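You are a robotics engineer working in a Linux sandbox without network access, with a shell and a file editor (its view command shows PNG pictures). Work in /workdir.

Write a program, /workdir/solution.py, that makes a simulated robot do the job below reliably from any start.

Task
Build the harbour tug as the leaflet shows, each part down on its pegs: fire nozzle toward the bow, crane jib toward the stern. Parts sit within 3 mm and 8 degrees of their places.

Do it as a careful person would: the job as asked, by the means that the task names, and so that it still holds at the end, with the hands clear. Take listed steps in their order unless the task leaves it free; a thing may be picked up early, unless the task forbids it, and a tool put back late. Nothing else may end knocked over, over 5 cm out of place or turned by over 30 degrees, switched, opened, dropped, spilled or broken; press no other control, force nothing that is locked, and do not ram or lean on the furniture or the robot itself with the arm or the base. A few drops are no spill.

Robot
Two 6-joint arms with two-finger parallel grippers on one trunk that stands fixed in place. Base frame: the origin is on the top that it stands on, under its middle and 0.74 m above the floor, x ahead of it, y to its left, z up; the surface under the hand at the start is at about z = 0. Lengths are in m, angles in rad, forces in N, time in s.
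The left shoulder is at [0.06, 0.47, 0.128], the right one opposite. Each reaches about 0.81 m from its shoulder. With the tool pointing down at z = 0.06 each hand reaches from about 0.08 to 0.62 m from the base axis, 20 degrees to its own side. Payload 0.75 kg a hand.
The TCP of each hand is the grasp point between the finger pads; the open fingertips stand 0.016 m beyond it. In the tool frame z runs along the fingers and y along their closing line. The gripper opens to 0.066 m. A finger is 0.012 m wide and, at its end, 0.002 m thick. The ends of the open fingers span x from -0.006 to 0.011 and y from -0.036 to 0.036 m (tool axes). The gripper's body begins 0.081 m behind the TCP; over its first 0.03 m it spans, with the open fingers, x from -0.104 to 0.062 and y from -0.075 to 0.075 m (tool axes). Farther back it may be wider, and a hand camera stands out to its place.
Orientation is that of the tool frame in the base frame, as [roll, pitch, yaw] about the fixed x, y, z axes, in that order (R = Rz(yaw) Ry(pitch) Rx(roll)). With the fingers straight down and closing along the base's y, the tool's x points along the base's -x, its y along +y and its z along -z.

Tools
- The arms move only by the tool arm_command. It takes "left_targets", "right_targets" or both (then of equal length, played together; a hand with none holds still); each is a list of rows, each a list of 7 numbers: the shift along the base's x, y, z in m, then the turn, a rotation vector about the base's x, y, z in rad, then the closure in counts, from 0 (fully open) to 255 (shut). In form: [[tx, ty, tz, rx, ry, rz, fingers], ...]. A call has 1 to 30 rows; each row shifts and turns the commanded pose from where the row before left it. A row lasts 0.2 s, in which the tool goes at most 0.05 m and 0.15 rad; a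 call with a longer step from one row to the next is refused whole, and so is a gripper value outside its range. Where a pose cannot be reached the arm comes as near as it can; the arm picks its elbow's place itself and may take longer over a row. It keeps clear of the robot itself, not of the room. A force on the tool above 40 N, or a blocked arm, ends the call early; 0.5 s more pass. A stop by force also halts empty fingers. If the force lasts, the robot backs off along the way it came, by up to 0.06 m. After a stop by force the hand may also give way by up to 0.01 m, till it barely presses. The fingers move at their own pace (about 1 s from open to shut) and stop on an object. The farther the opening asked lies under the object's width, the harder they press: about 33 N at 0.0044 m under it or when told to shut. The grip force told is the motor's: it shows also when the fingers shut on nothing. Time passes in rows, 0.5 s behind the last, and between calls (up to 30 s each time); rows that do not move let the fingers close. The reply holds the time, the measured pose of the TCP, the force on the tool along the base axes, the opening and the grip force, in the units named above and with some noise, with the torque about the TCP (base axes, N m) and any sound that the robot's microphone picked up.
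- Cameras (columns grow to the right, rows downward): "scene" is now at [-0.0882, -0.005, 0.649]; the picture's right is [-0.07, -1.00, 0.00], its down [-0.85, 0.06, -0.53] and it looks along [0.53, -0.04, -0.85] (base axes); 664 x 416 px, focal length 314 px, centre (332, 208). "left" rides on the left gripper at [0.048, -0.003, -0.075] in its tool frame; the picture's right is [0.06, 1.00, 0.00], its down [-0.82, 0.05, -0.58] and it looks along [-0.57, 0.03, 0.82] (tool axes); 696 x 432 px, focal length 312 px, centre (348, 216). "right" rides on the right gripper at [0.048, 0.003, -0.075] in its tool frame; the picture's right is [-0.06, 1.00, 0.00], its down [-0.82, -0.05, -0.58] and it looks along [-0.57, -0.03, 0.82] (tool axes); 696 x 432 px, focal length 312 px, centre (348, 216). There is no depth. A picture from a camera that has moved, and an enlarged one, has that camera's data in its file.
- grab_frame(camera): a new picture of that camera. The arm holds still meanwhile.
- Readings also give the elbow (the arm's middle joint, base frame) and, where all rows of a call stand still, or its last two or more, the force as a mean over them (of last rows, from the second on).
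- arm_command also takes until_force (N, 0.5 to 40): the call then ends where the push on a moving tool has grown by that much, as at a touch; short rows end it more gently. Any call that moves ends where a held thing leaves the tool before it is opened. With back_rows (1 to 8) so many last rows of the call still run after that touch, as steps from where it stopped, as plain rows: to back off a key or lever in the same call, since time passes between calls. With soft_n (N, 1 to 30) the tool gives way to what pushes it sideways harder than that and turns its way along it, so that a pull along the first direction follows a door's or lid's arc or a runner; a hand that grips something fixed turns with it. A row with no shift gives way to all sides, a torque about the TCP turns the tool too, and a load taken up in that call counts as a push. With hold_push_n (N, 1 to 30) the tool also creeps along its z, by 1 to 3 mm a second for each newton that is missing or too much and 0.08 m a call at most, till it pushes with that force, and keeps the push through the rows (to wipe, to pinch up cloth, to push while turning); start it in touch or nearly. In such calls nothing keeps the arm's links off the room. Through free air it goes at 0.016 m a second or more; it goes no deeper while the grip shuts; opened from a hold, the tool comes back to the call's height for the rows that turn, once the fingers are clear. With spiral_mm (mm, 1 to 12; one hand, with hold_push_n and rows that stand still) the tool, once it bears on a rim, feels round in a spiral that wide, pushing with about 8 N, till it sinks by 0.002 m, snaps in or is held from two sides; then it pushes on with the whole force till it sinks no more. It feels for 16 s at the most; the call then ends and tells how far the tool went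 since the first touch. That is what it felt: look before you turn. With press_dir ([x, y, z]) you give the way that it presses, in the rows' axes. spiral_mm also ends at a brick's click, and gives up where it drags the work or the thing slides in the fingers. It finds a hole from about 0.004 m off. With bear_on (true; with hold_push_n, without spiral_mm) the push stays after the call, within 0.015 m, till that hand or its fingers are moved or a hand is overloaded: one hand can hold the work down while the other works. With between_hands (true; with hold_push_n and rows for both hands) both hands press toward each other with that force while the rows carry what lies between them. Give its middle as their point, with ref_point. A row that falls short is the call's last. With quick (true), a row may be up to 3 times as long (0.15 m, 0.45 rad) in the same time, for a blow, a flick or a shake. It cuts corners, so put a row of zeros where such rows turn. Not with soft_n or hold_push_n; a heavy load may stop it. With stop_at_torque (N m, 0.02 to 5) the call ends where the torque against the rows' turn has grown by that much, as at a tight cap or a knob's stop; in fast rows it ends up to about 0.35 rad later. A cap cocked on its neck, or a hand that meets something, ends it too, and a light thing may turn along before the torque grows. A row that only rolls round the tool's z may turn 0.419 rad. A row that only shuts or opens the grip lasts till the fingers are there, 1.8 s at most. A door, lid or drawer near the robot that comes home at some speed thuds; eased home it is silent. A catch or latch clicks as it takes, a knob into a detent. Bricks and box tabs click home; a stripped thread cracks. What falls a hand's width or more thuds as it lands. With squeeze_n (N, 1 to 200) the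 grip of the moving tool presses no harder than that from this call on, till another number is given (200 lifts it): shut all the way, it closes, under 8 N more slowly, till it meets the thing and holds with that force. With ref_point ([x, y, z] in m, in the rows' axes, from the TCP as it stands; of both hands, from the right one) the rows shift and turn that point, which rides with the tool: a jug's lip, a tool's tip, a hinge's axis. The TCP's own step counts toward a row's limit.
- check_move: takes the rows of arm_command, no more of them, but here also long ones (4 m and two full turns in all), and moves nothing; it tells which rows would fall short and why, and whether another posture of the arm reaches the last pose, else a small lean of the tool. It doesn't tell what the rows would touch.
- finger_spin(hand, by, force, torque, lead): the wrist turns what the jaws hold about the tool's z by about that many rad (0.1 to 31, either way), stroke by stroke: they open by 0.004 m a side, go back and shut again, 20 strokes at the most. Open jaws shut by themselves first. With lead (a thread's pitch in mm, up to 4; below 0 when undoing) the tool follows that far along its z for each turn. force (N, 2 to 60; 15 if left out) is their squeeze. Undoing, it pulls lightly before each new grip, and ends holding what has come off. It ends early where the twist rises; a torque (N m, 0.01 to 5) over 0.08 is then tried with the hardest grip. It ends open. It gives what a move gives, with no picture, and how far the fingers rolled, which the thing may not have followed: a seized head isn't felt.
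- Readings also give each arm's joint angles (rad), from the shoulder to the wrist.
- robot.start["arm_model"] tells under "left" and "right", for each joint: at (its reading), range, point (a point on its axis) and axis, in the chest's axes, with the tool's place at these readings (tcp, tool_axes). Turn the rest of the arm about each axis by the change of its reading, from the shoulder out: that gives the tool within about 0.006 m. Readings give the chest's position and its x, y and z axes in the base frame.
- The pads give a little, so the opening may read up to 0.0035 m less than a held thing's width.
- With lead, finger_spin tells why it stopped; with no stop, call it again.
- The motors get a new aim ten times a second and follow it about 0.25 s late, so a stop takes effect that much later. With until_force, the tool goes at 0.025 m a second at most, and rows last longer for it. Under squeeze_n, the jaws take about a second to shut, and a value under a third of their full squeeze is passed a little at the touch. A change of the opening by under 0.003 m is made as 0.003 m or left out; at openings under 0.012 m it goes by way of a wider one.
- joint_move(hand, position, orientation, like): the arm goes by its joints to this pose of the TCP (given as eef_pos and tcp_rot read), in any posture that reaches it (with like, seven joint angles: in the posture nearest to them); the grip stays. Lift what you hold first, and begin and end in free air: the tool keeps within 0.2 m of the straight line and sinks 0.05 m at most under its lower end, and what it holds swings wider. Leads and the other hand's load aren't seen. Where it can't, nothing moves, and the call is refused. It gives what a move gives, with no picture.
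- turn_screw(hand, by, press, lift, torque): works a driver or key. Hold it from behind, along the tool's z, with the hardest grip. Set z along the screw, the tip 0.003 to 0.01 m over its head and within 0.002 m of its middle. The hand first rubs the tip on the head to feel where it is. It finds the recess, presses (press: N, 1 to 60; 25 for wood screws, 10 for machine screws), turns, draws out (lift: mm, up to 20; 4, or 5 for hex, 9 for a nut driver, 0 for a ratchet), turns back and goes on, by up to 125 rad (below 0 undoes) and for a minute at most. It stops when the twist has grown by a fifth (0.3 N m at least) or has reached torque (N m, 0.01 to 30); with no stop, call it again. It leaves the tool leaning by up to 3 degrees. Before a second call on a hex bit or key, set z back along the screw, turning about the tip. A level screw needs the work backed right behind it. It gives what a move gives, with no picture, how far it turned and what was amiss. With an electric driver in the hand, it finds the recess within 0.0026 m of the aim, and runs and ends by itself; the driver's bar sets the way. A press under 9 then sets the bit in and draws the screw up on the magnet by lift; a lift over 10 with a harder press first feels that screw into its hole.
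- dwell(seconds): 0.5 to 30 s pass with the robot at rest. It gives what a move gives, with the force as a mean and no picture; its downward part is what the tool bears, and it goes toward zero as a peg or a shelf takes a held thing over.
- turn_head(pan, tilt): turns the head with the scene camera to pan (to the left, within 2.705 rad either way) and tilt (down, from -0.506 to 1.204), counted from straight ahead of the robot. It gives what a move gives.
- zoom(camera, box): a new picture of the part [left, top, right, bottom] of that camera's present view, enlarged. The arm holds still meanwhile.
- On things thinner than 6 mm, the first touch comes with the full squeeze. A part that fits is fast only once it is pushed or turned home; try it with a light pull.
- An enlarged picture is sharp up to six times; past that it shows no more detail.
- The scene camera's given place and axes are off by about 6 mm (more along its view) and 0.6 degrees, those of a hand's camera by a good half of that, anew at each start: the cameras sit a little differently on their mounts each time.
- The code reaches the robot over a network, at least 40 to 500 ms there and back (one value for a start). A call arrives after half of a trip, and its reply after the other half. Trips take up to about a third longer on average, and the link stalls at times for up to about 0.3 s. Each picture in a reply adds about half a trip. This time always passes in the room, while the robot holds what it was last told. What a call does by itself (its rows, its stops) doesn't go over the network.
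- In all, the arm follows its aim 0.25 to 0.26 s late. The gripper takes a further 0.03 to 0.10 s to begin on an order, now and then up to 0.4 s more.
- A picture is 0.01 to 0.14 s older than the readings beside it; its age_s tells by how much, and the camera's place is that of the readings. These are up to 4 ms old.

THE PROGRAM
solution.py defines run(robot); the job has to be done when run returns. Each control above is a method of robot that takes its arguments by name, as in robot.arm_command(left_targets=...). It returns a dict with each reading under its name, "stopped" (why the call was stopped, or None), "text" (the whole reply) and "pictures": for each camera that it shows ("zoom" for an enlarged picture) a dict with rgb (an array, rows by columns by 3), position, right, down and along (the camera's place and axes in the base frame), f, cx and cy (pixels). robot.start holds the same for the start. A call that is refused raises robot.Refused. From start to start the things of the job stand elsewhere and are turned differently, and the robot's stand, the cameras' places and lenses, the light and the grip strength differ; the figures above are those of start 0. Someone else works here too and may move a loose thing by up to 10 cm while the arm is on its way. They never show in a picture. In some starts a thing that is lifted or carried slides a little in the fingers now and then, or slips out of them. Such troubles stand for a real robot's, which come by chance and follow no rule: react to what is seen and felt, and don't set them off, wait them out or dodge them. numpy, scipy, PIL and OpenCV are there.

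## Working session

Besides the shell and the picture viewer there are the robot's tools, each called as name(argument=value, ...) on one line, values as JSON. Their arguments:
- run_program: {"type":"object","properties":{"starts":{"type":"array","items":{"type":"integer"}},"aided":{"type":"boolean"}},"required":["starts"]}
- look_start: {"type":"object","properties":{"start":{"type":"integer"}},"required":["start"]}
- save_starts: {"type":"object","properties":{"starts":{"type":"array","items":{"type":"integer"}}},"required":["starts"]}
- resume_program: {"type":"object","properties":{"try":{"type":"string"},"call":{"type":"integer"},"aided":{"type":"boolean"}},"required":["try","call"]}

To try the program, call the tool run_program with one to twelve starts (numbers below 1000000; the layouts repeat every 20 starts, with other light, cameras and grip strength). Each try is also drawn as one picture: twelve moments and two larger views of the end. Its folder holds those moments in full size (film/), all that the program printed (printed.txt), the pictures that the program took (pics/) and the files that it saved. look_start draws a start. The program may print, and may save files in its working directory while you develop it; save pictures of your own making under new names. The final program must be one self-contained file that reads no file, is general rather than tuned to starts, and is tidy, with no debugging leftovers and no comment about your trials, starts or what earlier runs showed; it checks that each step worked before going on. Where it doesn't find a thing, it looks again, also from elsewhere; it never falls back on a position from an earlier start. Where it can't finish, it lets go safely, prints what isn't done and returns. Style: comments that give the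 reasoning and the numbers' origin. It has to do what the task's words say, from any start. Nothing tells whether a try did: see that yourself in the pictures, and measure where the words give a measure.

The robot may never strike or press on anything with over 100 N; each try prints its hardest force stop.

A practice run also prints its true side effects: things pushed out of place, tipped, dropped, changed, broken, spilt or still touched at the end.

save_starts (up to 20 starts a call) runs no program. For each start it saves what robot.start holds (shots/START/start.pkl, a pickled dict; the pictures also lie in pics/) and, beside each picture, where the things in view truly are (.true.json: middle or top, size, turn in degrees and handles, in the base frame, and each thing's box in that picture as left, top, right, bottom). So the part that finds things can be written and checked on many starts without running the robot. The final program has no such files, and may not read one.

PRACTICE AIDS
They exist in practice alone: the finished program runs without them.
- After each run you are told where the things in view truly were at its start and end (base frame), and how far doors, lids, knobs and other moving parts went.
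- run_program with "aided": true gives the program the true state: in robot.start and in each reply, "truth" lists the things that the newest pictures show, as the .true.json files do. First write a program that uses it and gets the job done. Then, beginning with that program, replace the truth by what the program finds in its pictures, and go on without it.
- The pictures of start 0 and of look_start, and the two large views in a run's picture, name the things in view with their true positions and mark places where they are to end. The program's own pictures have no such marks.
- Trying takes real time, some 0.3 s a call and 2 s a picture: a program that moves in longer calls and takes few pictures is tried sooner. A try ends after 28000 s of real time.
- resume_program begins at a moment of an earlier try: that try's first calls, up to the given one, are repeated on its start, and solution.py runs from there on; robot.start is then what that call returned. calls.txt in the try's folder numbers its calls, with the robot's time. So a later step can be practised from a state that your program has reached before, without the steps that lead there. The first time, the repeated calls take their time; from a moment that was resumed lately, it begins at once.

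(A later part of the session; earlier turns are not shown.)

```bash
cd /workdir; ls; cat solution.py; wc -l src/*.py final.py tug.py; ps aux | grep -c dumplooks; cat /tmp/d1.txt /tmp/d2.txt | tail -20; ls looks
```

```text
__pycache__
build.sh
dev
final.py
fits
looks
old019
old023_src
pics
py
rooms
runs
shots
solution.py
src
start0
tools
tug.py
import sys; sys.path[:0]=['/workdir','/workdir/dev']
from drive import run
    17 src/00_head.py
   275 src/10_geometry.py
     8 src/20_paint.py
   226 src/25_kit.py
   154 src/30_vision.py
    91 src/35_fit.py
    57 src/36_scan.py
   194 src/37_survey.py
   315 src/40_arm.py
    66 src/45_gauge.py
   138 src/50_room.py
   167 src/55_plan.py
   289 src/60_look.py
   264 src/70_build.py
  2232 final.py
  2261 tug.py
  6754 total
3
023_start77 30 1150 1151
023_start84 27 1449 1450
022_start43 28 969 970
023_start87 22 847 848
023_start91 11 383 384
022_start43.pkl
023_start77.pkl
023_start84.pkl
023_start87.pkl
023_start91.pkl
```

```bash
cd /workdir; sed -n 1,520p final.py
```

```text
"""Builds the harbour tug: twenty parts, each found, picked up and set on its pegs."""

import collections
import contextlib
import copy
import dataclasses
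import functools
import itertools
import math
import re

import cv2
import numpy as np
from scipy.spatial import ConvexHull
from scipy.spatial.transform import Rotation

# --------------------------------------------------------------------------
# Rigid motions. Lengths are in mm throughout; only the robot's calls use m.
# --------------------------------------------------------------------------

UP = np.array([0.0, 0.0, 1.0])
DEG = math.pi / 180


def pose(place=(0, 0, 0), turn=None):
    T = np.eye(4)
    T[:3, 3] = place
    if turn is not None:
        T[:3, :3] = turn
    return T


def rotation(vector):
    return cv2.Rodrigues(np.array(vector, float))[0]


def rotation_vector(R):
    return Rotation.from_matrix(R).as_rotvec()


def upright(x, y, z, yaw=0.0):
    return pose((x, y, z), rotation((0, 0, yaw)))


def raised(T, height):
    return pose((0, 0, height)) @ T


def inverse(T):
    return pose(-T[:3, :3].T @ T[:3, 3], T[:3, :3].T)


def carry(T, points):
    return np.asarray(points) @ T[:3, :3].T + T[:3, 3]


def twist(step):
    """The pose for a shift and a rotation vector."""
    return pose(step[:3], rotation(step[3:]))


def untwist(T):
    return np.concatenate([T[:3, 3], rotation_vector(T[:3, :3])])


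def yaw_of(T):
    return math.atan2(T[1, 0] - T[0, 1], T[0, 0] + T[1, 1])


def tilt_of(T):
    return math.acos(np.clip(T[2, 2], -1, 1))


def stands(T):
    return tilt_of(T) < 15 * DEG


def swivelled(T, yaw):
    """The pose turned about the plumb line through its origin."""
    return pose(T[:3, 3], rotation((0, 0, yaw)) @ T[:3, :3])


def wrap(angle):
    return (angle + math.pi) % (2 * math.pi) - math.pi


def unit(v):
    v = np.asarray(v, float)
    return v / np.maximum(np.linalg.norm(v, axis=-1, keepdims=True), 1e-12)


def apart(A, B, mm, degrees):
    """Whether two poses differ by more than so much."""
    step = untwist(inverse(A) @ B)
    return np.linalg.norm(step[:3]) > mm or np.linalg.norm(step[3:]) > degrees * DEG


def spread(mm, degrees):
    """Covariance of a pose from its standard deviations (one, or one an axis)."""
    sigma = np.concatenate([np.ones(3) * mm, np.ones(3) * DEG * np.array(degrees)])
    return np.diag(sigma ** 2)


def level_spread(T, mm, degrees):
    """The same along the table's axes, for a part at the pose T. One that lies may have rolled."""
    back = adjoint(pose(turn=T[:3, :3].T))
    return back @ (spread(mm, degrees) + (0 if stands(T) else spread(0, 5))) @ back.T


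def adjoint(T):
    """Takes a small twist from the frame that T carries into the outer one."""
    A = np.zeros((6, 6))
    A[:3, :3] = A[3:, 3:] = T[:3, :3]
    A[:3, 3:] = np.cross(T[:3, 3], T[:3, :3].T).T
    return A


# --------------------------------------------------------------------------
# Shapes: every piece is a skin over a stack of rings.
# --------------------------------------------------------------------------

def rounded(length, width, radius, z):
    """A level ring: a rectangle whose corners are arcs of four facets."""
    if radius == 0:
        return np.array([[sx * length / 2, sy * width / 2, z]
                         for sx, sy in ((1, 1), (-1, 1), (-1, -1), (1, -1))])
    return np.array([
        [sx * (length / 2 - radius) + radius * math.cos(a),
         sy * (width / 2 - radius) + radius * math.sin(a), z]
        for k, (sx, sy) in enumerate(((1, 1), (-1, 1), (-1, -1), (1, -1)))
        for a in (k + np.arange(5) / 4) * math.pi / 2])


def loft(paint, rings, at=(0, 0, 0)):
    """Rings are (length, width, corner radius, z), from the bottom up."""
    return paint, np.array([rounded(*ring) for ring in rings]) + at


def block(paint, length, width, z0, z1, radius=0, bevel=0, at=(0, 0, 0)):
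    rings = [(length, width, radius, z0), (length, width, radius, z1 - bevel)]
    if bevel:
        rings.append((length - 2 * bevel, width - 2 * bevel,
                      radius and max(radius - bevel, 0.2), z1))
    return loft(paint, rings, at)


def lathe(paint, profile, at=(0, 0, 0), axis=(0, 0, 1), facets=16):
    """A turned piece; the profile is (radius, distance along the axis)."""
    axis = unit(axis)
    u = unit(np.cross((0, 1, 0) if abs(axis[1]) < 0.9 else (0, 0, 1), axis))
    angles = (np.arange(facets)[:, None] + 0.5) * 2 * math.pi / facets
    circle = np.cos(angles) * u + np.sin(angles) * np.cross(axis, u)
    return paint, np.array([r * circle + h * axis + at for r, h in profile])


class Shape:
    """The edges, faces and convex solids of a list of (paint, rings) pieces.

    With `solids`, only so many of the first pieces hide what is behind them.
    """

    def __init__(self, pieces, solids=None):
        self.pieces = pieces
        ends, sides, quads, normals, paints = [], [], [], [], []
        self.solids = []
        first = 0
        for number, (paint, rings) in enumerate(pieces):
            levels, n = rings.shape[:2]
            ahead = np.roll(rings, -1, axis=1)
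            walls = np.stack([rings[:-1], ahead[:-1], ahead[1:], rings[1:]], 2)
            # Each cap is a fan of triangles, kept as quads with a double corner.
            low, high = (np.broadcast_to(r.mean(0), r.shape) for r in rings[[0, -1]])
            faces = np.concatenate([np.stack([low, low, ahead[0], rings[0]], 1)[None], walls,
                                    np.stack([rings[-1], ahead[-1], high, high], 1)[None]])
            normal = unit(np.cross(faces[:, :, 2] - faces[:, :, 0], faces[:, :, 3] - faces[:, :, 1]))
            index = first + np.arange((levels + 1) * n).reshape(levels + 1, n)
            ends += [np.stack([rings, ahead], 2), np.stack([rings[:-1], rings[1:]], 2)]
            sides += [np.stack([index[:-1], index[1:]], 2),
                      np.stack([np.roll(index, 1, axis=1), index], 2)[1:-1]]
            quads.append(faces.reshape(-1, 4, 3))
            normals.append(normal.reshape(-1, 3))
            paints += [PAINT_INDEX[paint]] * index.size
            first += index.size
            if solids is None or number < solids:
                self._cut_into_solids(rings, faces, normal)
        self.ends = np.concatenate([e.reshape(-1, 2, 3) for e in ends])
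        self.sides = np.concatenate([s.reshape(-1, 2) for s in sides])
        self.quads = np.concatenate(quads)
        self.normals = np.concatenate(normals)
        self.paints = np.array(paints)
        self.middles = self.quads.mean(1)
        a, b = self.sides.T
        self.convex = np.sum((self.middles[b] - self.middles[a]) * self.normals[a], 1) < 1e-6
        # Facets of a round piece meet at 22.5 degrees and are shaded smoothly.
        self.sharp = np.sum(self.normals[a] * self.normals[b], 1) < math.cos(27 * DEG)
        self.narrow = np.linalg.norm(self.quads[:, 3] - self.quads[:, 0], axis=1) < 1.2
        self.corners = np.concatenate([rings.reshape(-1, 3) for _, rings in pieces])
        self.low, self.high = self.corners.min(0), self.corners.max(0)
        self.middle = (self.low + self.high) / 2
        self.radius = np.linalg.norm(self.corners - self.middle, axis=1).max()

    def _cut_into_solids(self, rings, faces, normal):
        """Cuts a piece at its waists, so that each length of it is convex."""
        middle = faces[:, 0].mean(1)
        waists = [k for k in range(1, len(rings) - 1)
                  if (middle[k + 1] - middle[k]) @ normal[k, 0] > 1e-6]
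        cuts = [0] + waists + [len(rings) - 1]
        for lo, hi in zip(cuts, cuts[1:]):
            n = np.concatenate([normal[lo + 1:hi + 1].reshape(-1, 3), normal[[0, -1], 0]])
            points = rings[lo:hi + 1].reshape(-1, 3)
            centre = points.mean(0)
            self.solids.append((n, (points @ n.T).max(0), centre,
                                np.linalg.norm(points - centre, axis=1).max()))

    def hides(self, eye, points, margin=-0.05):
        """Which points lie behind or in this shape, grown by the margin.

        The default shrinks it a hair, so that it doesn't hide its own edges.
        """
        hidden = np.zeros(len(points), bool)
        rays = points - eye
        length = np.linalg.norm(rays, axis=1)
        for n, offset, centre, radius in self.solids:
            to = centre - eye
            along = np.minimum(rays @ to / length, length)
            miss = to @ to - 2 * along * (rays @ to) / length + along ** 2
            near = np.flatnonzero((miss < (radius + 2 * abs(margin)) ** 2) & ~hidden)
            if len(near):
                rate = rays[near] @ n.T
                rate[np.abs(rate) < 1e-9] = 1e-9
                t = (offset + margin - n @ eye) / rate
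                enter = np.where(rate < 0, t, 0).max(1)
                hidden[near] = enter < np.where(rate > 0, t, 1).min(1).clip(max=1)
        return hidden

    def distance(self, points):
        """How far outside the shape the points lie, at least."""
        return np.min([(points @ n.T - offset).max(1) for n, offset, _, _ in self.solids], 0)

    def cloud(self):
        """Points all over the shape: 3 mm apart on a part, more on larger things."""
        spacing = max(3, self.radius / 25)
        points = []
        for a, b, c, d in self.quads:
            s, t = (np.linspace(0, 1, 2 + int(np.linalg.norm(side, axis=1).max() / spacing))
                    for side in ((b - a, c - d), (d - a, c - b)))
            s, t = s[:, None], t[:, None, None]
            points.append(((1 - t) * (a + s * (b - a)) + t * (d + s * (c - d))).reshape(-1, 3))
        points = np.vstack(points)
        return points[np.unique((points / spacing * 1.5).round(), axis=0, return_index=True)[1]]

    def outline(self, eye, step):
        """Points, about a step apart, on the edges that face the eye.

        Gives the points, their edges, their places along these (0 to 1), the
        face on the inner side of each, and whether they are on a silhouette.
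        """
        front = np.sum((eye - self.middles) * self.normals, 1) > 0
        a, b = front[self.sides].T
        rim = (a != b) & self.convex
        # A bevel's faint inner edge would be drawn to the silhouette beside it.
        doubled = self.narrow & (np.bincount(self.sides[rim].ravel(), minlength=len(front)) > 0)
        edges = np.flatnonzero(rim | (a & b & self.sharp & ~doubled[self.sides].any(1)))
        span = self.ends[edges, 1] - self.ends[edges, 0]
        sight = unit(self.ends[edges, 0] - eye)
        seen = np.linalg.norm(np.cross(span, sight), axis=1)
        total = np.cumsum(seen)
        marks = np.arange(step / 2, total[-1], step)
        k = np.searchsorted(total, marks)
        share = 1 - (total[k] - marks) / seen[k]
        edge = edges[k]
        points = self.ends[edge, 0] + share[:, None] * span[k]
        face = np.where(a[edge], *self.sides[edge].T)
        return points, edge, share, face, rim[edge]

    def surface(self, eye, count):
        """About so many points, spread evenly over the faces that the eye sees."""
        q = self.quads
        area = np.linalg.norm(np.cross(q[:, 2] - q[:, 0], q[:, 3] - q[:, 1]), axis=1)
        seen = area * np.sum(unit(eye - self.middles) * self.normals, 1).clip(min=0)
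        total = np.cumsum(seen)
        k = np.arange(count) + 0.5
        face = np.searchsorted(total, k / count * total[-1])
        # The R2 low-discrepancy sequence, kept a little off the faces' borders.
        s, t = (0.1 + 0.8 * (k * c % 1)[:, None] for c in (0.7548777, 0.5698403))
        q = q[face]
        points = (1 - t) * ((1 - s) * q[:, 0] + s * q[:, 1]) + t * ((1 - s) * q[:, 3] + s * q[:, 2])
        return points, face



# The colour of each paint on a face that looks up, where the mat and the
# table together have a brightness of 155.
PAINTS = {
    "yellow": (150, 118, 38), "orange": (208, 102, 42), "red": (165, 42, 38), "blue": (48, 76, 118),
    "brown": (138, 96, 60), "tan": (172, 150, 105), "white": (210, 206, 200), "grey": (128, 130, 131),
    "black": (54, 55, 54), "peg": (163, 163, 165), "roofing": (153, 156, 153), "glass": (35, 55, 65)}
PAINT_INDEX = {name: k for k, name in enumerate(PAINTS)}
# --------------------------------------------------------------------------
# The kit, as measured in close-up pictures. Each part's origin is the middle
# of its underside, and its x points to the bow once it is built in.
# --------------------------------------------------------------------------

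PEG_HEIGHT = 7
DECK_HEIGHT = 66
BOTH = (1, -1)


def foot(paint, length, width, height=10):
    return block(paint, length, width, 0, height, 2, 0.6)


def peg(length, width, x=0, y=0, z=0):
    return block("peg", length, width, 0, PEG_HEIGHT, bevel=1.3, at=(x, y, z))


def hull_ring(inset, z):
    """The deck's border: two superelliptic ends joined by straight sides."""
    a = np.linspace(0, math.pi / 2, 17)
    c, s = np.cos(a).clip(min=0), np.sin(a)
    bow = np.c_[49.2 + (140.8 - inset) * c ** 0.829, (66.1 - inset) * s ** 1.143]
    stern = np.c_[-128.7 - (61.3 - inset) * c ** 0.747, (66.1 - inset) * s ** 0.747]
    port = np.vstack([bow, stern[::-1]])
    ring = np.vstack([port, port[-2:0:-1] * (1, -1)])
    return np.c_[ring, np.full(len(ring), z)]


HULL_PEGS = [peg(12, 18, -158), peg(7, 24, -114), peg(12, 26, -70), peg(11, 9, -60, 48),
             peg(19, 8, -70, -48), peg(16, 16, -10), peg(10, 10, 70), peg(9, 20, 130),
             *[peg(13, 6, -140, 44 * s) for s in BOTH], *[peg(16, 7, 30, 48 * s) for s in BOTH],
             lathe("peg", [(4, 0), (4, 5.7), (2.7, 7)], (168, 0, 0))]
RAIL = ("black", np.array([hull_ring(0, -2), hull_ring(0, 0.4), hull_ring(3.5, 0.4), hull_ring(3.5, 0)]))
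HULL = Shape(HULL_PEGS + [RAIL], solids=len(HULL_PEGS))

PIECES = {
    "bollard": [
        foot("yellow", 22, 13),
        *[lathe("black", [(3.2, 9.5), (3.2, 18.2), (4.2, 18.8), (4.2, 19.1)], (6 * s, 0, 0)) for s in BOTH]],
    "deck hatch": [
        foot("brown", 26, 32, 12),
        *[block("black", 21, 0.6, 11, 12.05, at=(0, y, 0)) for y in (-9, -3, 3, 9)]],
    "towing post": [
        foot("black", 15, 38),
        *[lathe("black", [(4.5, 9.5), (4.5, 27)], (0, 11 * s, 0)) for s in BOTH],
        lathe("black", [(3, -19), (3, 19)], (0, 0, 20), (0, 1, 0))],
    "towing winch": [
        foot("blue", 28, 44),
        *[lathe("blue", [(12, 17), (12, 21)], (0, 0, 18), (0, s, 0)) for s in BOTH],
        lathe("tan", [(8.6, -17), (8.6, 17)], (0, 0, 18), (0, 1, 0))],
    "capstan": [
        lathe("grey", [(7.55, 0), (7.55, 11), (6, 12.1), (4.5, 15), (4.7, 18), (7.05, 19.9), (5, 21.9)], facets=24)],
    "anchor windlass": [
        foot("grey", 18, 36), block("grey", 14, 10, 9.5, 22.5, 2, 0.8),
        *[lathe("black", [(6, 5), (4, 9), (4, 13), (6, 17)], (0, 0, 16), (0, s, 0)) for s in BOTH]],
    "crane post": [
        foot("orange", 20, 16), block("orange", 16, 13, 9.5, 36, 3), peg(10, 7, z=36)],
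    "lifeboat": [
        foot("grey", 30, 16),
        loft("orange", [(32.3, 12, 4, 9.5), (46.3, 19.1, 9.2, 18.1), (32, 10, 4, 23.2)])],
    "life raft": [
        foot("grey", 26, 14),
        lathe("white", [(3.9, -13), (6.55, -11), (6.55, 11), (3.9, 13)], (0, 0, 15.1), (1, 0, 0)),
        *[lathe("red", [(6.65, -1), (6.65, 1)], (6 * s, 0, 15.1), (1, 0, 0)) for s in BOTH]],
    "deckhouse": [
        block("white", 130, 52, 0, 26, 5, 0.6), block("roofing", 120, 44, 25, 26.2),
        peg(22, 12, 10, 0, 26), peg(8, 6, 54, 0, 26), *[peg(10, 6, -50, 15 * s, 26) for s in BOTH],
        block("brown", 11.3, 52.3, 1.5, 22, at=(-44.4, 0, 0)),
        *[lathe("glass", [(3.2, -26.15), (3.2, 26.15)], (x, 0, 16), (0, 1, 0)) for x in (-20, 0, 20, 40)]],
    "crane jib": [
        foot("orange", 28.1, 15.1, 14),
        lathe("orange", [(3.05, 0), (2.1, 40.6)], (-11, 0, 10.5), (-1, 0, 0.29)),
        block("black", 2, 2, 14, 21, at=(-48.3, 0, 0))],
    "wheelhouse": [
        block("white", 42, 40, 0, 25, 3, 0.6), peg(20, 14, z=25),
        *[block("glass", 9.4, 40.3, 11.7, 22, at=(11.5 * k, 0, 0)) for k in (-1, 0, 1)],
        *[block("glass", 42.3, 9.4, 11.7, 22, at=(0, 11.5 * k, 0)) for k in (-1, 0, 1)]],
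    "fire nozzle": [
        foot("red", 15, 14, 12), lathe("red", [(4, 11), (4, 19), (2, 21)]),
        lathe("red", [(2.7, 0), (2.7, 10.8), (1.6, 17.8)], (0, 0, 18), (1, 0, 0.4))],
    "smoke stack": [
        block("yellow", 20, 15, 0, 26, 5), block("black", 20, 15, 26, 35, 5, 1.1),
        *[lathe("grey", [(2.6, 34), (2.6, 40)], (4 * s, 0, 0)) for s in BOTH]],
    "roof": [block("red", 50, 46, 0, 10, 5, 0.6), peg(10, 7, z=10)],
    "mast": [
        foot("white", 18, 18, 11), loft("white", [(13, 13, 2, 10.5), (12, 12, 2, 44)]), peg(6, 9, z=44),
        block("white", 3, 38, 36.3, 39), *[block("yellow", 3, 3, 39, 42, at=(0, 17 * s, 0)) for s in BOTH]],
    "radar": [foot("blue", 14, 16, 11), block("blue", 6, 38, 11.5, 16, 1, 0.5)]}

# The leaflet's steps 2 to 7, part by part: what each stands on, and where on that.
Step = collections.namedtuple("Step", "name support place")
LEAFLET = [Step(*step) for step in (
    ("bollard", "hull", (-140, 44, 0)), ("bollard", "hull", (-140, -44, 0)),
    ("deck hatch", "hull", (-158, 0, 0)), ("towing post", "hull", (-114, 0, 0)),
    ("towing winch", "hull", (-70, 0, 0)),
    ("capstan", "hull", (168, 0, 0)), ("anchor windlass", "hull", (130, 0, 0)),
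    ("crane post", "hull", (-60, 48, 0)), ("lifeboat", "hull", (-70, -48, 0)),
    ("life raft", "hull", (30, 48, 0)), ("life raft", "hull", (30, -48, 0)),
    ("deckhouse", "hull", (30, 0, 0)), ("crane jib", "crane post", (0, 0, 36)),
    ("wheelhouse", "deckhouse", (10, 0, 26)), ("fire nozzle", "deckhouse", (54, 0, 26)),
    ("smoke stack", "deckhouse", (-50, 15, 26)), ("smoke stack", "deckhouse", (-50, -15, 26)),
    ("roof", "wheelhouse", (0, 0, 25)), ("mast", "roof", (0, 0, 10)), ("radar", "mast", (0, 0, 44)))]
STEP_OF = {step.name: step for step in LEAFLET}


def sockets(step):
    """The mouths under a part, which tell one that has fallen over: each is 0.25 mm round a peg."""
    paint, rings = PIECES[step.name][0]
    pegs = [peg[0] - step.place for kind, peg in PIECES.get(step.support, HULL_PEGS) if kind == "peg"]
    return [(paint, np.array([peg + 0.25 * np.sign(peg - peg.mean(0)) * (1, 1, 0) + z * UP for z in (-0.05, 1)]))
            for peg in pegs if np.all((np.abs(peg) < rings[0].max(0))[:, :2])]


SHAPES = {name: Shape(PIECES[name] + sockets(step)) for name, step in STEP_OF.items()}

# How high above its underside the fingertips take a part, and its width
# between them along x and y; None where something sticks out that way. They
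# go low, so that a part can slide a good way before it leaves them.
GRIPS = {
    "bollard": (2, 22, 13), "deck hatch": (2, 26, 32), "towing post": (2, 15, 38), "towing winch": (2, 28, 44),
    "capstan": (2, None, 15), "anchor windlass": (2, 18, 36), "crane post": (14, 16, 13), "lifeboat": (3, None, 19),
    "life raft": (2, 26, 14), "deckhouse": (7, None, 52), "crane jib": (3, None, 15), "wheelhouse": (8, 42, 40),
    "fire nozzle": (2, None, 14), "smoke stack": (8, 20, 15), "roof": (2, 50, 46), "mast": (15, 13, None),
    "radar": (2, 14, None)}

# These have a front and a back; the others look the same after a half turn.
ONE_WAY = {"deckhouse", "crane jib", "fire nozzle"}


def turns(name):
    """The turns about its upright after which a part is the same."""
    count = 12 if name == "capstan" else 1 if name in ONE_WAY else 2
    return [upright(0, 0, 0, 2 * math.pi * k / count) for k in range(count)]


@functools.lru_cache(maxsize=None)
def stances(name):
    """How a part can rest with its middle over the origin: upright first, then fallen over.

    It rests on a face of its convex hull that has its weight above it.
    """
    shape = SHAPES[name]
    planes, weight = ConvexHull(shape.corners).equations, shape.cloud.mean(0)
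    normals, heights = planes[:, :3], -planes @ (*weight, 1)
    downs = [-UP]
    for k in np.argsort(heights):
        alike = np.array([carry(turn, downs) @ normals[k] for turn in turns(name)]).max() > math.cos(18 * DEG)
        if not alike and np.max(normals @ normals[k] * heights[k] - heights) < 0.3:
            downs.append(normals[k])
    found = [pose(turn=Rotation.align_vectors([-UP], [down])[0].as_matrix()) for down in downs]
    return [pose(-np.append(carry(T, shape.middle)[:2], carry(T, shape.corners)[:, 2].min())) @ T for T in found]


# The leaflets are A3 cards that lean back; the origin is the middle of the foot.
CARD_WIDTH, CARD_HEIGHT, CARD_LEAN = 420, 297, 30 * DEG


def on_card(across, upward):
    return np.stack(np.broadcast_arrays(upward * math.sin(CARD_LEAN), across, upward * math.cos(CARD_LEAN)), -1)


def card_border(inset):
    share = np.linspace(0.03, 0.97, 14)
    return np.vstack([*(on_card((share - 0.5) * CARD_WIDTH, up) for up in (inset, CARD_HEIGHT - inset)),
                      *(on_card(s * (CARD_WIDTH / 2 - inset), share * CARD_HEIGHT) for s in BOTH)])


CARD = Shape([("white", np.array([
    [on_card(s * CARD_WIDTH / 2, up) + (back, 0, 0) for s, back in ((1, deep), (1, 0), (-1, 0), (-1, deep))]
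    for up, deep in ((0, 150), (CARD_HEIGHT, 1))]))])

# What stands in the way of hands and eyes: the hull on its stand, and the
# robot's own post and arm bases.
HULL_BODY = Shape([("black", np.array([hull_ring(0, z)[::2] for z in (-DECK_HEIGHT, 0)])),
                   block("brown", 324, 104, -DECK_HEIGHT, 14 - DECK_HEIGHT)])
ROBOT_BODY = Shape([
    lathe("black", [(52, 0), (52, 50), (42, 130)]), lathe("black", [(20, 0), (20, 430)], (0, 0, 100), (-0.25, 0, 1)),
    *[piece for s in BOTH for piece in (
        lathe("black", [(110, 0), (110, 8)], (60, 470 * s, 0), facets=8),
        lathe("black", [(68, 0), (68, 80), (40, 150)], (60, 470 * s, 0)),
        block("black", 140, 108, 0, 60, at=(-80, 470 * s, 0)))]])

# The corners of the part of the table on which the kit is looked for.
TABLE = ((-70, -880), (640, 640))

TIP_REACH = 16    # from the TCP to the fingertips
TIP_X = 4         # the tips' middle lies this far to the camera's side
PADS = pose((TIP_X, 0, TIP_REACH - 4))    # the middle of the pads that grip


# Sections through a finger: its span in the tool's x, its inner and outer
# faces beyond half the opening, and the distance from the tip.
FINGER = [(-22, 24, 7, 28, 92), (-27, 29, 7, 28, 72), (-17.7, 17.9, 4.5, 22.5, 46), (-1, 9, -0.13, 1.42, 0)]


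def finger_pieces(gap, sections):
    return [("black", np.array([
        [[x, s * (gap / 2 + y), TIP_REACH - back] for x, y in ((x1, y1), (x0, y1), (x0, y0), (x1, y0))[::s]]
        for x0, x1, y0, y1, back in sections])) for s in BOTH]


def fingertips(gap):
    """The last 46 mm of both fingers, which are true enough to be fitted."""
    shape = Shape(finger_pieces(gap, FINGER[2:]))
    # The real fingers go on where this model is cut off: no edge shows there.
    cut = shape.ends[:, :, 2].max(1) < TIP_REACH - 45
    shape.sharp &= ~cut
    shape.convex &= ~cut
    return shape


@functools.lru_cache(maxsize=None)
def hand(gap):
    """The fingers, their rail, the camera, the box opposite it and the wrist."""
    return Shape(finger_pieces(gap, FINGER) + [
        block("black", 54, 154, -105, -74, at=(5, 0, 0)), block("black", 38, 24, -97, -72, at=(44, 0, 0)),
        block("black", 98, 60, -145, -95, at=(-71, 0, 0)), block("black", 74, 64, -215, -100, at=(-5, 0, 0))])


@functools.lru_cache(maxsize=None)
```

```bash
cd /workdir; sed -n 520,1020p final.py
```

```text
@functools.lru_cache(maxsize=None)
def hand_cloud(gap):
    """Points all over the hand, closest together on the fingertips."""
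    return np.vstack([fingertips(gap).cloud, hand(gap).cloud[::2]])


# --------------------------------------------------------------------------
# Vision: shapes are fitted to pictures by their edges.
# --------------------------------------------------------------------------

class Picture:
    """A picture with its lens; `read` is the camera's pose as the robot gives it."""

    def __init__(self, data):
        self.rgb = np.asarray(data["rgb"], np.uint8)
        self.f = float(data["f"])
        # The robot counts from the picture's corner, arrays from a pixel's middle.
        self.centre = np.array([data["cx"], data["cy"]], float) - 0.5
        self.size = np.array(self.rgb.shape[1::-1])
        axes = np.array([data["right"], data["down"], data["along"]], float).T
        self.read = pose(1000 * np.array(data["position"]), Rotation.from_matrix(axes).as_matrix())
        self._blurred = {}

    def project(self, points):
        """Pixels of points that are given in the camera's frame."""
        points = np.asarray(points)
        return self.f * points[..., :2] / np.maximum(points[..., 2:], 1) + self.centre

    def ray(self, pixel):
        return np.append((np.asarray(pixel) - self.centre) / self.f, 1)

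    def inside(self, pixels, border=2):
        return np.all((pixels >= border) & (pixels <= self.size - 1 - border), axis=-1)

    def box_round(self, points, border):
        """A box of this picture's shape round the points; zooms are sharp up to six times."""
        pixels = self.project(points).clip(0, self.size) + 0.5
        low, high = pixels.min(0), pixels.max(0)
        half = self.size / 2 * np.clip(border * np.max((high - low) / self.size), 1 / 6, 1)
        middle = np.clip((low + high) / 2, half, self.size - half)
        return np.concatenate([middle - half, middle + half]).tolist()

    def with_pixels(self, rgb, corner):
        """The same view with other pixels, whose top left is this pixel here."""
        other = copy.copy(self)
        other.rgb, other.size, other._blurred = rgb, np.array(rgb.shape[1::-1]), {}
        other.centre = self.centre - corner
        return other

    def crop(self, pixels, border):
        low = (pixels.min(0) - border).clip(0, self.size - 8).astype(int)
        high = (pixels.max(0) + border).clip(low + 8, self.size).astype(int)
        return self.with_pixels(self.rgb[low[1]:high[1], low[0]:high[0]], low)

    def blurred(self, blur):
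        blur = round(max(blur, 0.5) * 4) / 4
        if blur not in self._blurred:
            self._blurred[blur] = cv2.GaussianBlur(self.rgb.astype(np.float32), (0, 0), blur)
        return self._blurred[blur]

    def colours(self, pixels, blur):
        """The colours at a 2-D array of pixels, blurred by so many pixels."""
        return cv2.remap(self.blurred(blur), pixels.astype(np.float32), None,
                         cv2.INTER_LINEAR, borderMode=cv2.BORDER_REPLICATE)


def stitch(wide, tiles):
    """Joins enlarged tiles of a wide picture, each brought to that one's exposure."""
    corners = np.array([tiles[0].centre - tile.centre for tile in tiles]).round().astype(int)
    low = corners.min(0)
    rgb = np.zeros((*(corners.max(0) - low + tiles[0].size)[::-1], 3), np.uint8)
    for tile, (u, v) in zip(tiles, corners - low):
        same = wide.crop(wide.project([tile.ray((0, 0)) * 9, tile.ray(tile.size) * 9]), 0)
        gain = same.rgb.mean((0, 1)) / tile.rgb.mean((0, 1))
        rgb[v:v + tile.size[1], u:u + tile.size[0]] = (tile.rgb * gain + 0.5).clip(max=255)
    return tiles[0].with_pixels(rgb, low)


def hidden_by(things, points, margin):
    """Which points (camera frame) the things, each a (shape, pose), cover."""
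    hidden = np.zeros(len(points), bool)
    for shape, T in things:
        back = inverse(T)
        hidden |= shape.hides(back[:3, 3], carry(back, points), margin)
    return hidden


class Edges:
    """The visible edge points of a shape at the pose T in a camera's frame."""

    def __init__(self, shape, T, picture, step, covers=(), margin=0.7):
        eye = inverse(T)[:3, 3]
        points, edge, share, face, rim = shape.outline(eye, step)
        seen = carry(T, points)
        keep = np.flatnonzero((seen[:, 2] > 20) & picture.inside(picture.project(seen), 3))
        keep = keep[~shape.hides(eye, points[keep])]
        keep = keep[~hidden_by(covers, seen[keep], margin)]
        self.picture = picture
        self.points, self.edge, self.share = points[keep], edge[keep], share[keep]
        self.rim, self.paint = rim[keep], shape.paints[face[keep]]
        self.pixels = picture.project(seen[keep])
        self.scale = picture.f / seen[keep, 2]
        span = unit(shape.ends[self.edge, 1] - shape.ends[self.edge, 0])
        self.along = unit(picture.project(carry(T, self.points + 0.1 * span)) - self.pixels)
        self.out = self.along[:, ::-1] * (1, -1)
        inner = shape.middles[face[keep]] - self.points
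        inner -= span * np.sum(inner * span, 1, keepdims=True)
        inward = picture.project(carry(T, self.points + 0.1 * unit(inner))) - self.pixels
        self.out[np.sum(inward * self.out, 1) > 0] *= -1

    def offsets(self, T):
        """How far each point has moved outward at the pose T, in pixels."""
        return np.sum((self.picture.project(carry(T, self.points)) - self.pixels) * self.out, 1)

    def slopes(self, T):
        """The change of the offsets with a small twist in the shape's frame."""
        seen = carry(T, self.points)
        depth = seen[:, 2:]
        pull = np.hstack([self.out, -np.sum(self.out * seen[:, :2], 1, keepdims=True) / depth])
        pull = (self.picture.f / depth * pull) @ T[:3, :3]
        return np.hstack([pull, np.cross(self.points, pull)])

    def search(self, reach, blur):
        """Finds the picture's edges within a reach (pixels) across each point.

        Keeps the best few for each point: their offsets and their strengths.
        """
        pitch = max(0.5, blur / 1.5)
        half = int(reach / pitch) + 3
        ticks = np.arange(-half, half + 1) * pitch
        across = self.pixels[:, None] + ticks[:, None] * self.out[:, None]
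        side = self.along[:, None] * max(1.0, 1.2 * blur)
        before, middle, after = (self.picture.colours(across + k * side, blur) for k in (-1, 0, 1))
        colour = (before + middle + after) / 3
        rise = np.linalg.norm(colour[:, 2:] - colour[:, :-2], axis=2) / (2 * pitch)
        drift = np.linalg.norm(after - before, axis=2)[:, 2:-2] / (2 * max(1.0, 1.2 * blur))
        left, peak, right = rise[:, :-2], rise[:, 1:-1], rise[:, 2:]
        place = ticks[2:-2] + pitch * (left - right) / np.minimum(2 * (left - 2 * peak + right), -1e-6)
        # A step's height is its steepest rise times 2.5 widths of its blur,
        # of which the lens gives about 0.8 pixels. An edge that runs askew
        # to the shape's is something else's.
        height = (peak - drift).clip(min=0) * 2.5 * math.hypot(blur, 0.8)
        contrast = height / (colour[:, 2:-2].mean(2) + 40)
        strength = contrast ** 2 / (contrast ** 2 + 0.15 ** 2)
        strength *= (peak > left) & (peak >= right) & self.picture.inside(across[:, 2:-2], 1)
        best = np.argsort(-strength, axis=1)[:, :5]
        self.found = np.take_along_axis(place, best, 1).clip(-2 * reach, 2 * reach)
        self.strength = np.take_along_axis(strength, best, 1)

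    def match(self, T, sigma):
        """Shares each point out among the edges near it, or none of them.

        Gives each point's mean miss in pixels and the weight that it has.
        """
        miss = self.found - self.offsets(T)[:, None]
        likely = self.strength * np.exp(-0.5 * (miss / sigma) ** 2)
        total = likely.sum(1)
        return (likely * miss).sum(1) / (total + 1e-9), total / (total + 0.15)


def edge_maps(picture, shrink):
    """For each of 12 directions, how clearly an edge crosses it at each pixel."""
    image = cv2.resize(picture.blurred(0.7 / shrink), None, fx=shrink, fy=shrink, interpolation=cv2.INTER_AREA)
    gx, gy = (cv2.Sobel(image, cv2.CV_32F, *d) / 8 for d in ((1, 0), (0, 1)))
    level = (image.mean(2) + 40) ** 2
    xx, xy, yy = ((a * b).sum(2) / level for a, b in ((gx, gx), (gx, gy), (gy, gy)))
    rise = [np.sqrt((xx * c * c + 2 * xy * c * s + yy * s * s).clip(min=0))
            for c, s in ((math.cos(a), math.sin(a)) for a in np.arange(12) * math.pi / 12)]
    steps = [3 * (rise[k] - rise[k - 6]).clip(min=0) for k in range(12)]
    return [g * g / (g * g + 0.2 ** 2) for g in steps]


def slide(shape, picture, poses, reach, grain, covers=()):
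    """Slides the outline at each pose over the picture, up to a reach (mm).

    The grain (mm) is the step of that search. Gives (score, pose, its number), best first.
    """
    outlines = [Edges(shape, T, picture, max(1.0, shape.radius / 40), covers) for T in poses]
    shown = [number for number, edges in enumerate(outlines) if len(edges.points) >= 10]
    if not shown:
        return [(0.0, poses[0], 0)]
    scale = np.median(outlines[shown[0]].scale)
    shrink = min(1.0, 1 / scale / grain)
    half = int(reach * shrink * scale) + 1
    maps = [np.pad(m, half + 1) for m in edge_maps(picture, shrink)]
    found = []
    for number in shown:
        T, edges = poses[number], outlines[number]
        cells = np.round((edges.pixels + 0.5) * shrink + 0.5).astype(int)
        ways = np.round(np.arctan2(*edges.out.T[::-1]) * 12 / math.pi).astype(int) % 12
        score = sum(maps[k][v:v + 2 * half + 1, u:u + 2 * half + 1]
                    for (u, v), k in zip(cells, ways)) / (len(cells) + 20)
        shift = (np.array(np.unravel_index(score.argmax(), score.shape))[::-1] - half) / shrink
        was = picture.project(carry(T, edges.points.mean(0)))
        swing = np.cross(unit(picture.ray(was)), unit(picture.ray(was + shift)))
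        found.append((float(score.max()), pose(turn=rotation(swing)) @ T, number))
    return sorted(found, key=lambda item: -item[0])


class Fit:
    """A shape's pose in a camera's frame, refined on the edges in its pictures.

    `guess` and `doubt` (a covariance in the shape's frame) are what is known
    beforehand. The search begins at `start`, taken to be good to `rough` mm.
    `quality` is the share of the outline that has an edge under it.
    """

    FINEST = 0.12   # mm; the models are about that true
    RUN = 5.0       # mm of edge that count as one measurement

    def __init__(self, shape, pictures, guess, doubt, covers=(), start=None, rough=1.0):
        self.shape, self.pictures, self.covers = shape, pictures, covers
        self.T = guess if start is None else start
        step = min(1.0, max(0.5, shape.radius / 50))
        trust = np.linalg.inv(doubt)
        rounds = max(2, math.ceil(math.log(rough / self.FINEST) / math.log(1.8)) + 1)
        for sigma in np.geomspace(rough, self.FINEST, rounds):
            views = []
            for picture in pictures:
                edges = Edges(shape, self.T, picture, step * max(1, sigma), covers)
                if len(edges.points) >= 8:
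                    width = max(sigma * np.median(edges.scale), 0.5)
                    edges.search(3 * width + 1, np.clip(0.4 * width, 0.6, 3))
                    views.append((edges, width))
            for _ in range(4):
                normal = trust.copy()
                pull = -trust @ untwist(inverse(guess) @ self.T)
                weights = [np.zeros(0)]
                for edges, width in views:
                    miss, weight = edges.match(self.T, width)
                    weights.append(weight)
                    slopes = edges.slopes(self.T)
                    # While the search is rough, it must be free to follow the edges.
                    weight = weight * step / self.RUN / width ** 2 * sigma / self.FINEST
                    normal += slopes.T @ (slopes * weight[:, None])
                    pull += slopes.T @ (weight * miss)
                self.T = self.T @ twist(np.linalg.solve(normal, pull))
        weights = np.concatenate(weights)
        self.doubt = np.linalg.inv(normal)
        self.length = len(weights) * step / len(pictures)
        self.quality = weights.sum() / (len(weights) + 10)


def by_quality(fit):
    return fit.quality


def locate(shape, picture, poses, doubt, reach, covers):
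    """The best fit of a part that is within a reach (mm) of one of these poses."""
    tried = slide(shape, picture, poses, reach, 0.45, covers)[:1 + len(poses) // 20]
    return max((Fit(shape, [picture], poses[k], doubt, covers, start) for _, start, k in tried[:8]), key=by_quality)

def grid(xs, ys, z):
    return np.array([(x, y, z) for x in xs for y in ys], np.float32)


def scan(level, picture, camera, inner, outer, places, yaws):
    """Tries an outline at every place and yaw, as pairs of points astride it.

    A pair counts for it where the level is 0.1 or more higher at the inner
    point. Gives each place's best score, from -1 to 1, and the yaw of that.
    """
    view = inverse(camera).astype(np.float32)
    origins = carry(view, places)[:, None]
    scores = []
    for yaw in yaws:
        turn = (view[:3, :3] @ rotation((0, 0, yaw))).astype(np.float32)
        within, without = (cv2.remap(level, picture.project(origins + points @ turn.T).astype(np.float32), None,
                                     cv2.INTER_LINEAR, borderValue=math.nan) for points in (inner, outer))
        scores.append(np.nan_to_num(np.tanh((within - without) / 0.1)).mean(1))
    return np.max(scores, 0), np.asarray(yaws)[np.argmax(scores, 0)]


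def peaks(scores, places, distance):
    """The numbers of the best places that lie so far apart, best first."""
    scores = scores.copy()
    while scores.max() > 0.3:
        yield (k := scores.argmax())
        scores[np.linalg.norm(places - places[k], axis=1) < distance] = 0


def scan_for_hull(picture, camera):
    """Rough poses that the deck may have: it has less blue in its green than the mat, and less red."""
    red, green, blue = np.log(picture.blurred(1) + 10).transpose(2, 0, 1)
    inner, outer = (hull_ring(inset, 0)[::2] for inset in (14, -8))
    places = grid(range(100, 520, 10), range(-500, 400, 10), DECK_HEIGHT)
    for other in (blue, np.maximum(red, blue)):
        scores, yaws = scan((green - other) / 2, picture, camera, inner, outer, places, np.arange(0, 360, 4) * DEG)
        for k, half in itertools.product(itertools.islice(peaks(scores, places, 50), 4), (0, math.pi)):
            yield upright(*places[k], yaws[k] + half)


def scan_for_cards(picture, camera):
    """The standing leaflets, as (score, pose): their paper is the brightest thing about."""
    # Closing wipes out the lines that are printed near a card's border.
    level = cv2.morphologyEx(np.log(picture.rgb.mean(2, np.float32) + 10), cv2.MORPH_CLOSE, np.ones((3, 3)))
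    places = grid(range(380, 640, 4), range(-700, 800, 5), 0)
    scores, yaws = scan(level, picture, camera, card_border(4), card_border(-4), places, np.arange(-9, 10, 1.5) * DEG)
    return [(scores[k], upright(*places[k], yaws[k])) for k in peaks(scores, places, 0.95 * CARD_WIDTH)]


def scan_for_wall(picture, camera):
    """The y of the wall on the right, from the dark crease along its foot, and a score."""
    line = grid(range(200, 620, 10), [0], 0)
    places = grid([0], range(-1000, -560, 3), 0)
    level = np.log(picture.rgb.mean(2, np.float32) + 10)
    scores = scan(level, picture, camera, line + (0, 9, 0), line - (0, 3, 0), places, [0])[0]
    return places[scores.argmax(), 1], scores.max()


# --------------------------------------------------------------------------
# Finding loose parts: spots that stand out, each tried with every shape.
# --------------------------------------------------------------------------

def tints(rgb):
    """Redness, yellowness and log brightness: shade changes only the last."""
    top = rgb.max(-1) + 10.0
    return np.stack([(rgb[..., 0] - rgb[..., 1]) / top, (rgb[..., 1] - rgb[..., 2]) / top, np.log(top)], -1)


PAINT_TINTS = tints(np.array(list(PAINTS.values()), float)) - (0, 0, math.log(165))


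def likeness(seen, paint):
    """0 to 1; casts and shadows shift the hue by about 0.12, the brightness by 0.4."""
    return np.exp(-0.5 * np.sum(((seen - paint) / (0.12, 0.15, 0.4)) ** 2, -1))


def paint_match(shape, T, camera, picture, light, covers):
    """How well the colours inside a shape's outline suit its paints."""
    eye = inverse(T)[:3, 3]
    points, face = shape.surface(eye, 120)
    seen = carry(T, points)
    pixels = picture.project(seen)
    keep = picture.inside(pixels) & ~shape.hides(eye, points) & ~hidden_by(covers, seen, 0.7)
    colours = tints(picture.colours(pixels[None], 0.5)[0]) - (0, 0, light)
    # Upright faces are darker by 0.4.
    paints = PAINT_TINTS[shape.paints[face]] - np.outer(1 - np.abs(shape.normals[face] @ (camera @ T)[2, :3]), (0, 0, 0.4))
    return likeness(colours, paints)[keep].sum() / (keep.sum() + 3)


def standing(shape, camera, T, like):
    """The pose `like`, shifted level until its middle lies in line with that of T (camera frame)."""
    middle, ray = carry(like, shape.middle), camera[:3, :3] @ carry(T, shape.middle)
    return pose(camera[:3, 3] + ray * (middle[2] - camera[2, 3]) / ray[2] - middle) @ like


def distinct(tried, poses, count):
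    """The best few of a slide's results that are turned unlike each other."""
    kept = []
    for result in tried:
        if len(kept) < count and all(apart(poses[result[2]], poses[k], math.inf, 16) for _, _, k in kept):
            kept.append(result)
    return kept


class Sighting:
    """The best fit of a part near some poses (true frame), up to a reach (mm) off them."""

    def __init__(self, name, picture, camera, poses, reach, covers, light):
        self.name, shape, view = name, SHAPES[name], inverse(camera)
        middle = carry(view @ poses[0], shape.middle)
        picture = picture.crop(picture.project(middle[None]), (shape.radius + reach + 4) * 1.3 * picture.f / middle[2])
        self.pose, self.quality, self.paint, self.length = poses[0], 0, 0, 0
        tried = slide(shape, picture, [view @ T for T in poses], reach, max(0.7, shape.radius / 55), covers)
        for score, T, k in distinct(tried, poses, 3):
            if score < max(0.25, 0.75 * tried[0][0]):
                break
            T = view @ standing(shape, camera, T, poses[k])
            fit = Fit(shape, [picture], T, level_spread(poses[k], (3, 3, 1), (0.3, 0.3, 5)), covers)
            if fit.quality > self.quality:
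                self.pose, self.quality, self.length = camera @ fit.T, fit.quality, fit.length
                self.paint = paint_match(shape, fit.T, camera, picture, light, covers)

    @property
    def good(self):
        """The right shape has a quality of about 0.7, a wrong one under 0.5, or 0.6 if it may lie anyhow.

        A face in deep shade is far from its paint, so a very good fit needs less of that.
        """
        return (self.quality > (0.55 if stands(self.pose) else 0.61) and self.length > 5 * SHAPES[self.name].radius
                and self.paint > (0.33 if self.quality < 0.75 else 0.12))


class Survey:
    """Searches a picture for loose parts, leaving out what the known things cover."""

    def __init__(self, picture, camera, covers):
        self.picture, self.camera, self.covers = picture, camera, list(covers)
        half = cv2.resize(picture.rgb, None, fx=0.5, fy=0.5, interpolation=cv2.INTER_AREA)
        self.tints = tints(cv2.GaussianBlur(half.astype(np.float32), (0, 0), 0.8))
        ground = tints(cv2.medianBlur(half, 61).astype(np.float32))
        # At the mat's border, a pixel may be like the ground a little way off.
        # Shadows only darken, so a darker pixel must differ twice as much.
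        odd = np.ones(half.shape[:2], bool)
        for shift in ((0, 0), (10, 0), (-10, 0), (0, 10), (0, -10)):
            step = (self.tints - np.roll(ground, shift, (0, 1))) / np.float32((0.1, 0.1, 0.15))
            step[..., 2] = np.maximum(step[..., 2], -step[..., 2] / 2)
            odd &= np.einsum("ijk,ijk->ij", step, step) > 1
        # The tiles that weren't taken are black.
        self.open = (half.max(2) > 0).astype(np.uint8)
        for v, row in enumerate(self.open):
            depth, places = self.meet(np.c_[np.arange(len(row)), np.full(len(row), v)], 10)
            row &= (depth > 0) & (depth < 1300) & np.all((places > TABLE[0]) & (places < TABLE[1]), 1)
        for shape, T in self.covers:
            self.blot(self.open, shape, T)
        self.light = np.median(ground[..., 2][self.open > 0]) if self.open.any() else 0
        self.odd = cv2.morphologyEx(odd * self.open, cv2.MORPH_OPEN, np.ones((2, 2)))

    def meet(self, cells, height):
        """The depths at which these half-size pixels see a level, and the places there."""
        slopes = (2 * cells + 0.5 - self.picture.centre) / self.picture.f
        rays = slopes @ self.camera[:3, :2].T + self.camera[:3, 2]
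        depth = (height - self.camera[2, 3]) / np.minimum(rays[..., 2], -1e-3)
        return depth, self.camera[:2, 3] + depth[..., None] * rays[..., :2]

    def blot(self, mask, shape, T):
        """Clears a shape's image, and two pixels round it, from a half-size mask."""
        for _, rings in shape.pieces:
            seen = carry(T, rings.reshape(-1, 3))
            seen = seen[seen[:, 2] > 10]
            if len(seen) > 2:
                border = cv2.convexHull((self.picture.project(seen) / 2).round().astype(np.int32))
                cv2.fillConvexPoly(mask, border, 0)
                cv2.polylines(mask, [border], True, 0, 5)

    def spots(self, odd):
        """The cells of each spot in a mask."""
        count, labels = cv2.connectedComponents(cv2.morphologyEx(odd, cv2.MORPH_CLOSE, np.ones((7, 7))))
        cells = np.argwhere(odd)[:, ::-1]
        labels = labels[odd > 0]
        spots = []
        for spot in (cells[labels == k] for k in range(1, count)):
            # A large one may be several things that touch: it is cut into squares of 70 mm at most.
            share = (spot - spot.min(0)) / (np.ptp(spot, axis=0) + 1)
            square = (share * np.ceil(np.ptp(spot, axis=0) * self.pitch(spot) / 70)).astype(int) @ (1, 100)
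            spots += [spot[square == k] for k in np.unique(square)]
        return spots

    def pitch(self, cells):
        """The size in mm of a half-size pixel at a spot."""
        return 2 * self.meet(cells[0], 10)[0] / self.picture.f if len(cells) else 0

    def try_spot(self, cells, names, faint, fallen):
        """Sightings of the named parts at a spot that has their colours.

        It may allow for an upright one that hardly stands out, and for one that has fallen over.
        """
        colours = self.tints[cells[:, 1], cells[:, 0]] - (0, 0, self.light - 0.2)
        area = (likeness(colours[:, None], PAINT_TINTS) > 0.4).sum(0) * self.pitch(cells) ** 2
        centre, radius = cv2.minEnclosingCircle(cells.astype(np.float32))
        for name in names:
            shape = SHAPES[name]
            for stance in stances(name)[:None if fallen else 1]:
                place = self.meet(np.array(centre), carry(stance, shape.middle)[2])[1]
                face = shape.surface(carry(inverse(stance), self.camera[:3, 3] - (*place, 0)), 60)[1]
                # Of a large pale part, only some of the rim may stand out.
                need = np.bincount(shape.paints[face], minlength=len(PAINTS)) / 60 * min(shape.radius, 28) ** 2
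                if np.minimum(need, area).sum() < 0.3 * need.sum() and not (faint and stands(stance)):
                    continue
                yield self.sight(name, stance, place, abs(radius * self.pitch(cells) - shape.radius) + 6)

    def sight(self, name, stance, place, reach):
        """The best sighting of a part that rests so, at any yaw and within a reach (mm) of a place."""
        shape, tries = SHAPES[name], []
        whole = math.pi if stands(stance) and name not in ONE_WAY else 2 * math.pi
        # A long part also fits fairly well beside its place, so a fair fit is tried again from there.
        for reach in (reach, 0.7 * shape.radius):
            poses = [upright(*place, 0, yaw) @ stance for yaw in np.arange(0, whole, 2.5 / shape.radius)]
            tries.append(Sighting(name, self.picture, self.camera, poses, reach, self.covers, self.light))
            place = carry(tries[0].pose, shape.middle)[:2]
            if tries[0].quality < 0.45:
                break
        return max(tries, key=by_quality)

    def parts(self, names, faint=False, fallen=False):
        """Sightings of the named parts. What one leaves of its spot is tried again."""
        found, waiting = [], self.spots(self.odd)
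        while waiting:
            cells = waiting.pop()
            cells = cells[self.odd[cells[:, 1], cells[:, 0]] > 0]
            # The smallest part shows 200 square mm; a lamp of the mast shows 15.
            if len(cells) * self.pitch(cells) ** 2 < (15 if faint else 50):
                continue
            good = [sighting for sighting in self.try_spot(cells, names, faint, fallen) if sighting.good]
            if good:
                best = max(good, key=lambda sighting: (sighting.quality - 0.45) * sighting.paint * sighting.length)
                found.append(best)
                self.covers.append((SHAPES[best.name], inverse(self.camera) @ best.pose))
                self.blot(self.odd, *self.covers[-1])
                rest = np.zeros_like(self.odd)
                rest[cells[:, 1], cells[:, 0]] = self.odd[cells[:, 1], cells[:, 0]]
                if rest.sum() < len(cells):
                    waiting += self.spots(rest)
        return found

    def unexplained(self, points):
        """Which points (true frame) have something odd about them that wasn't made out."""
        share = cv2.blur(self.odd.astype(np.float32), (17, 17))
        pixels = self.picture.project(carry(inverse(self.camera), points)) / 2
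        return cv2.remap(share, pixels[None].astype(np.float32), None, cv2.INTER_LINEAR)[0] > 0.12
```

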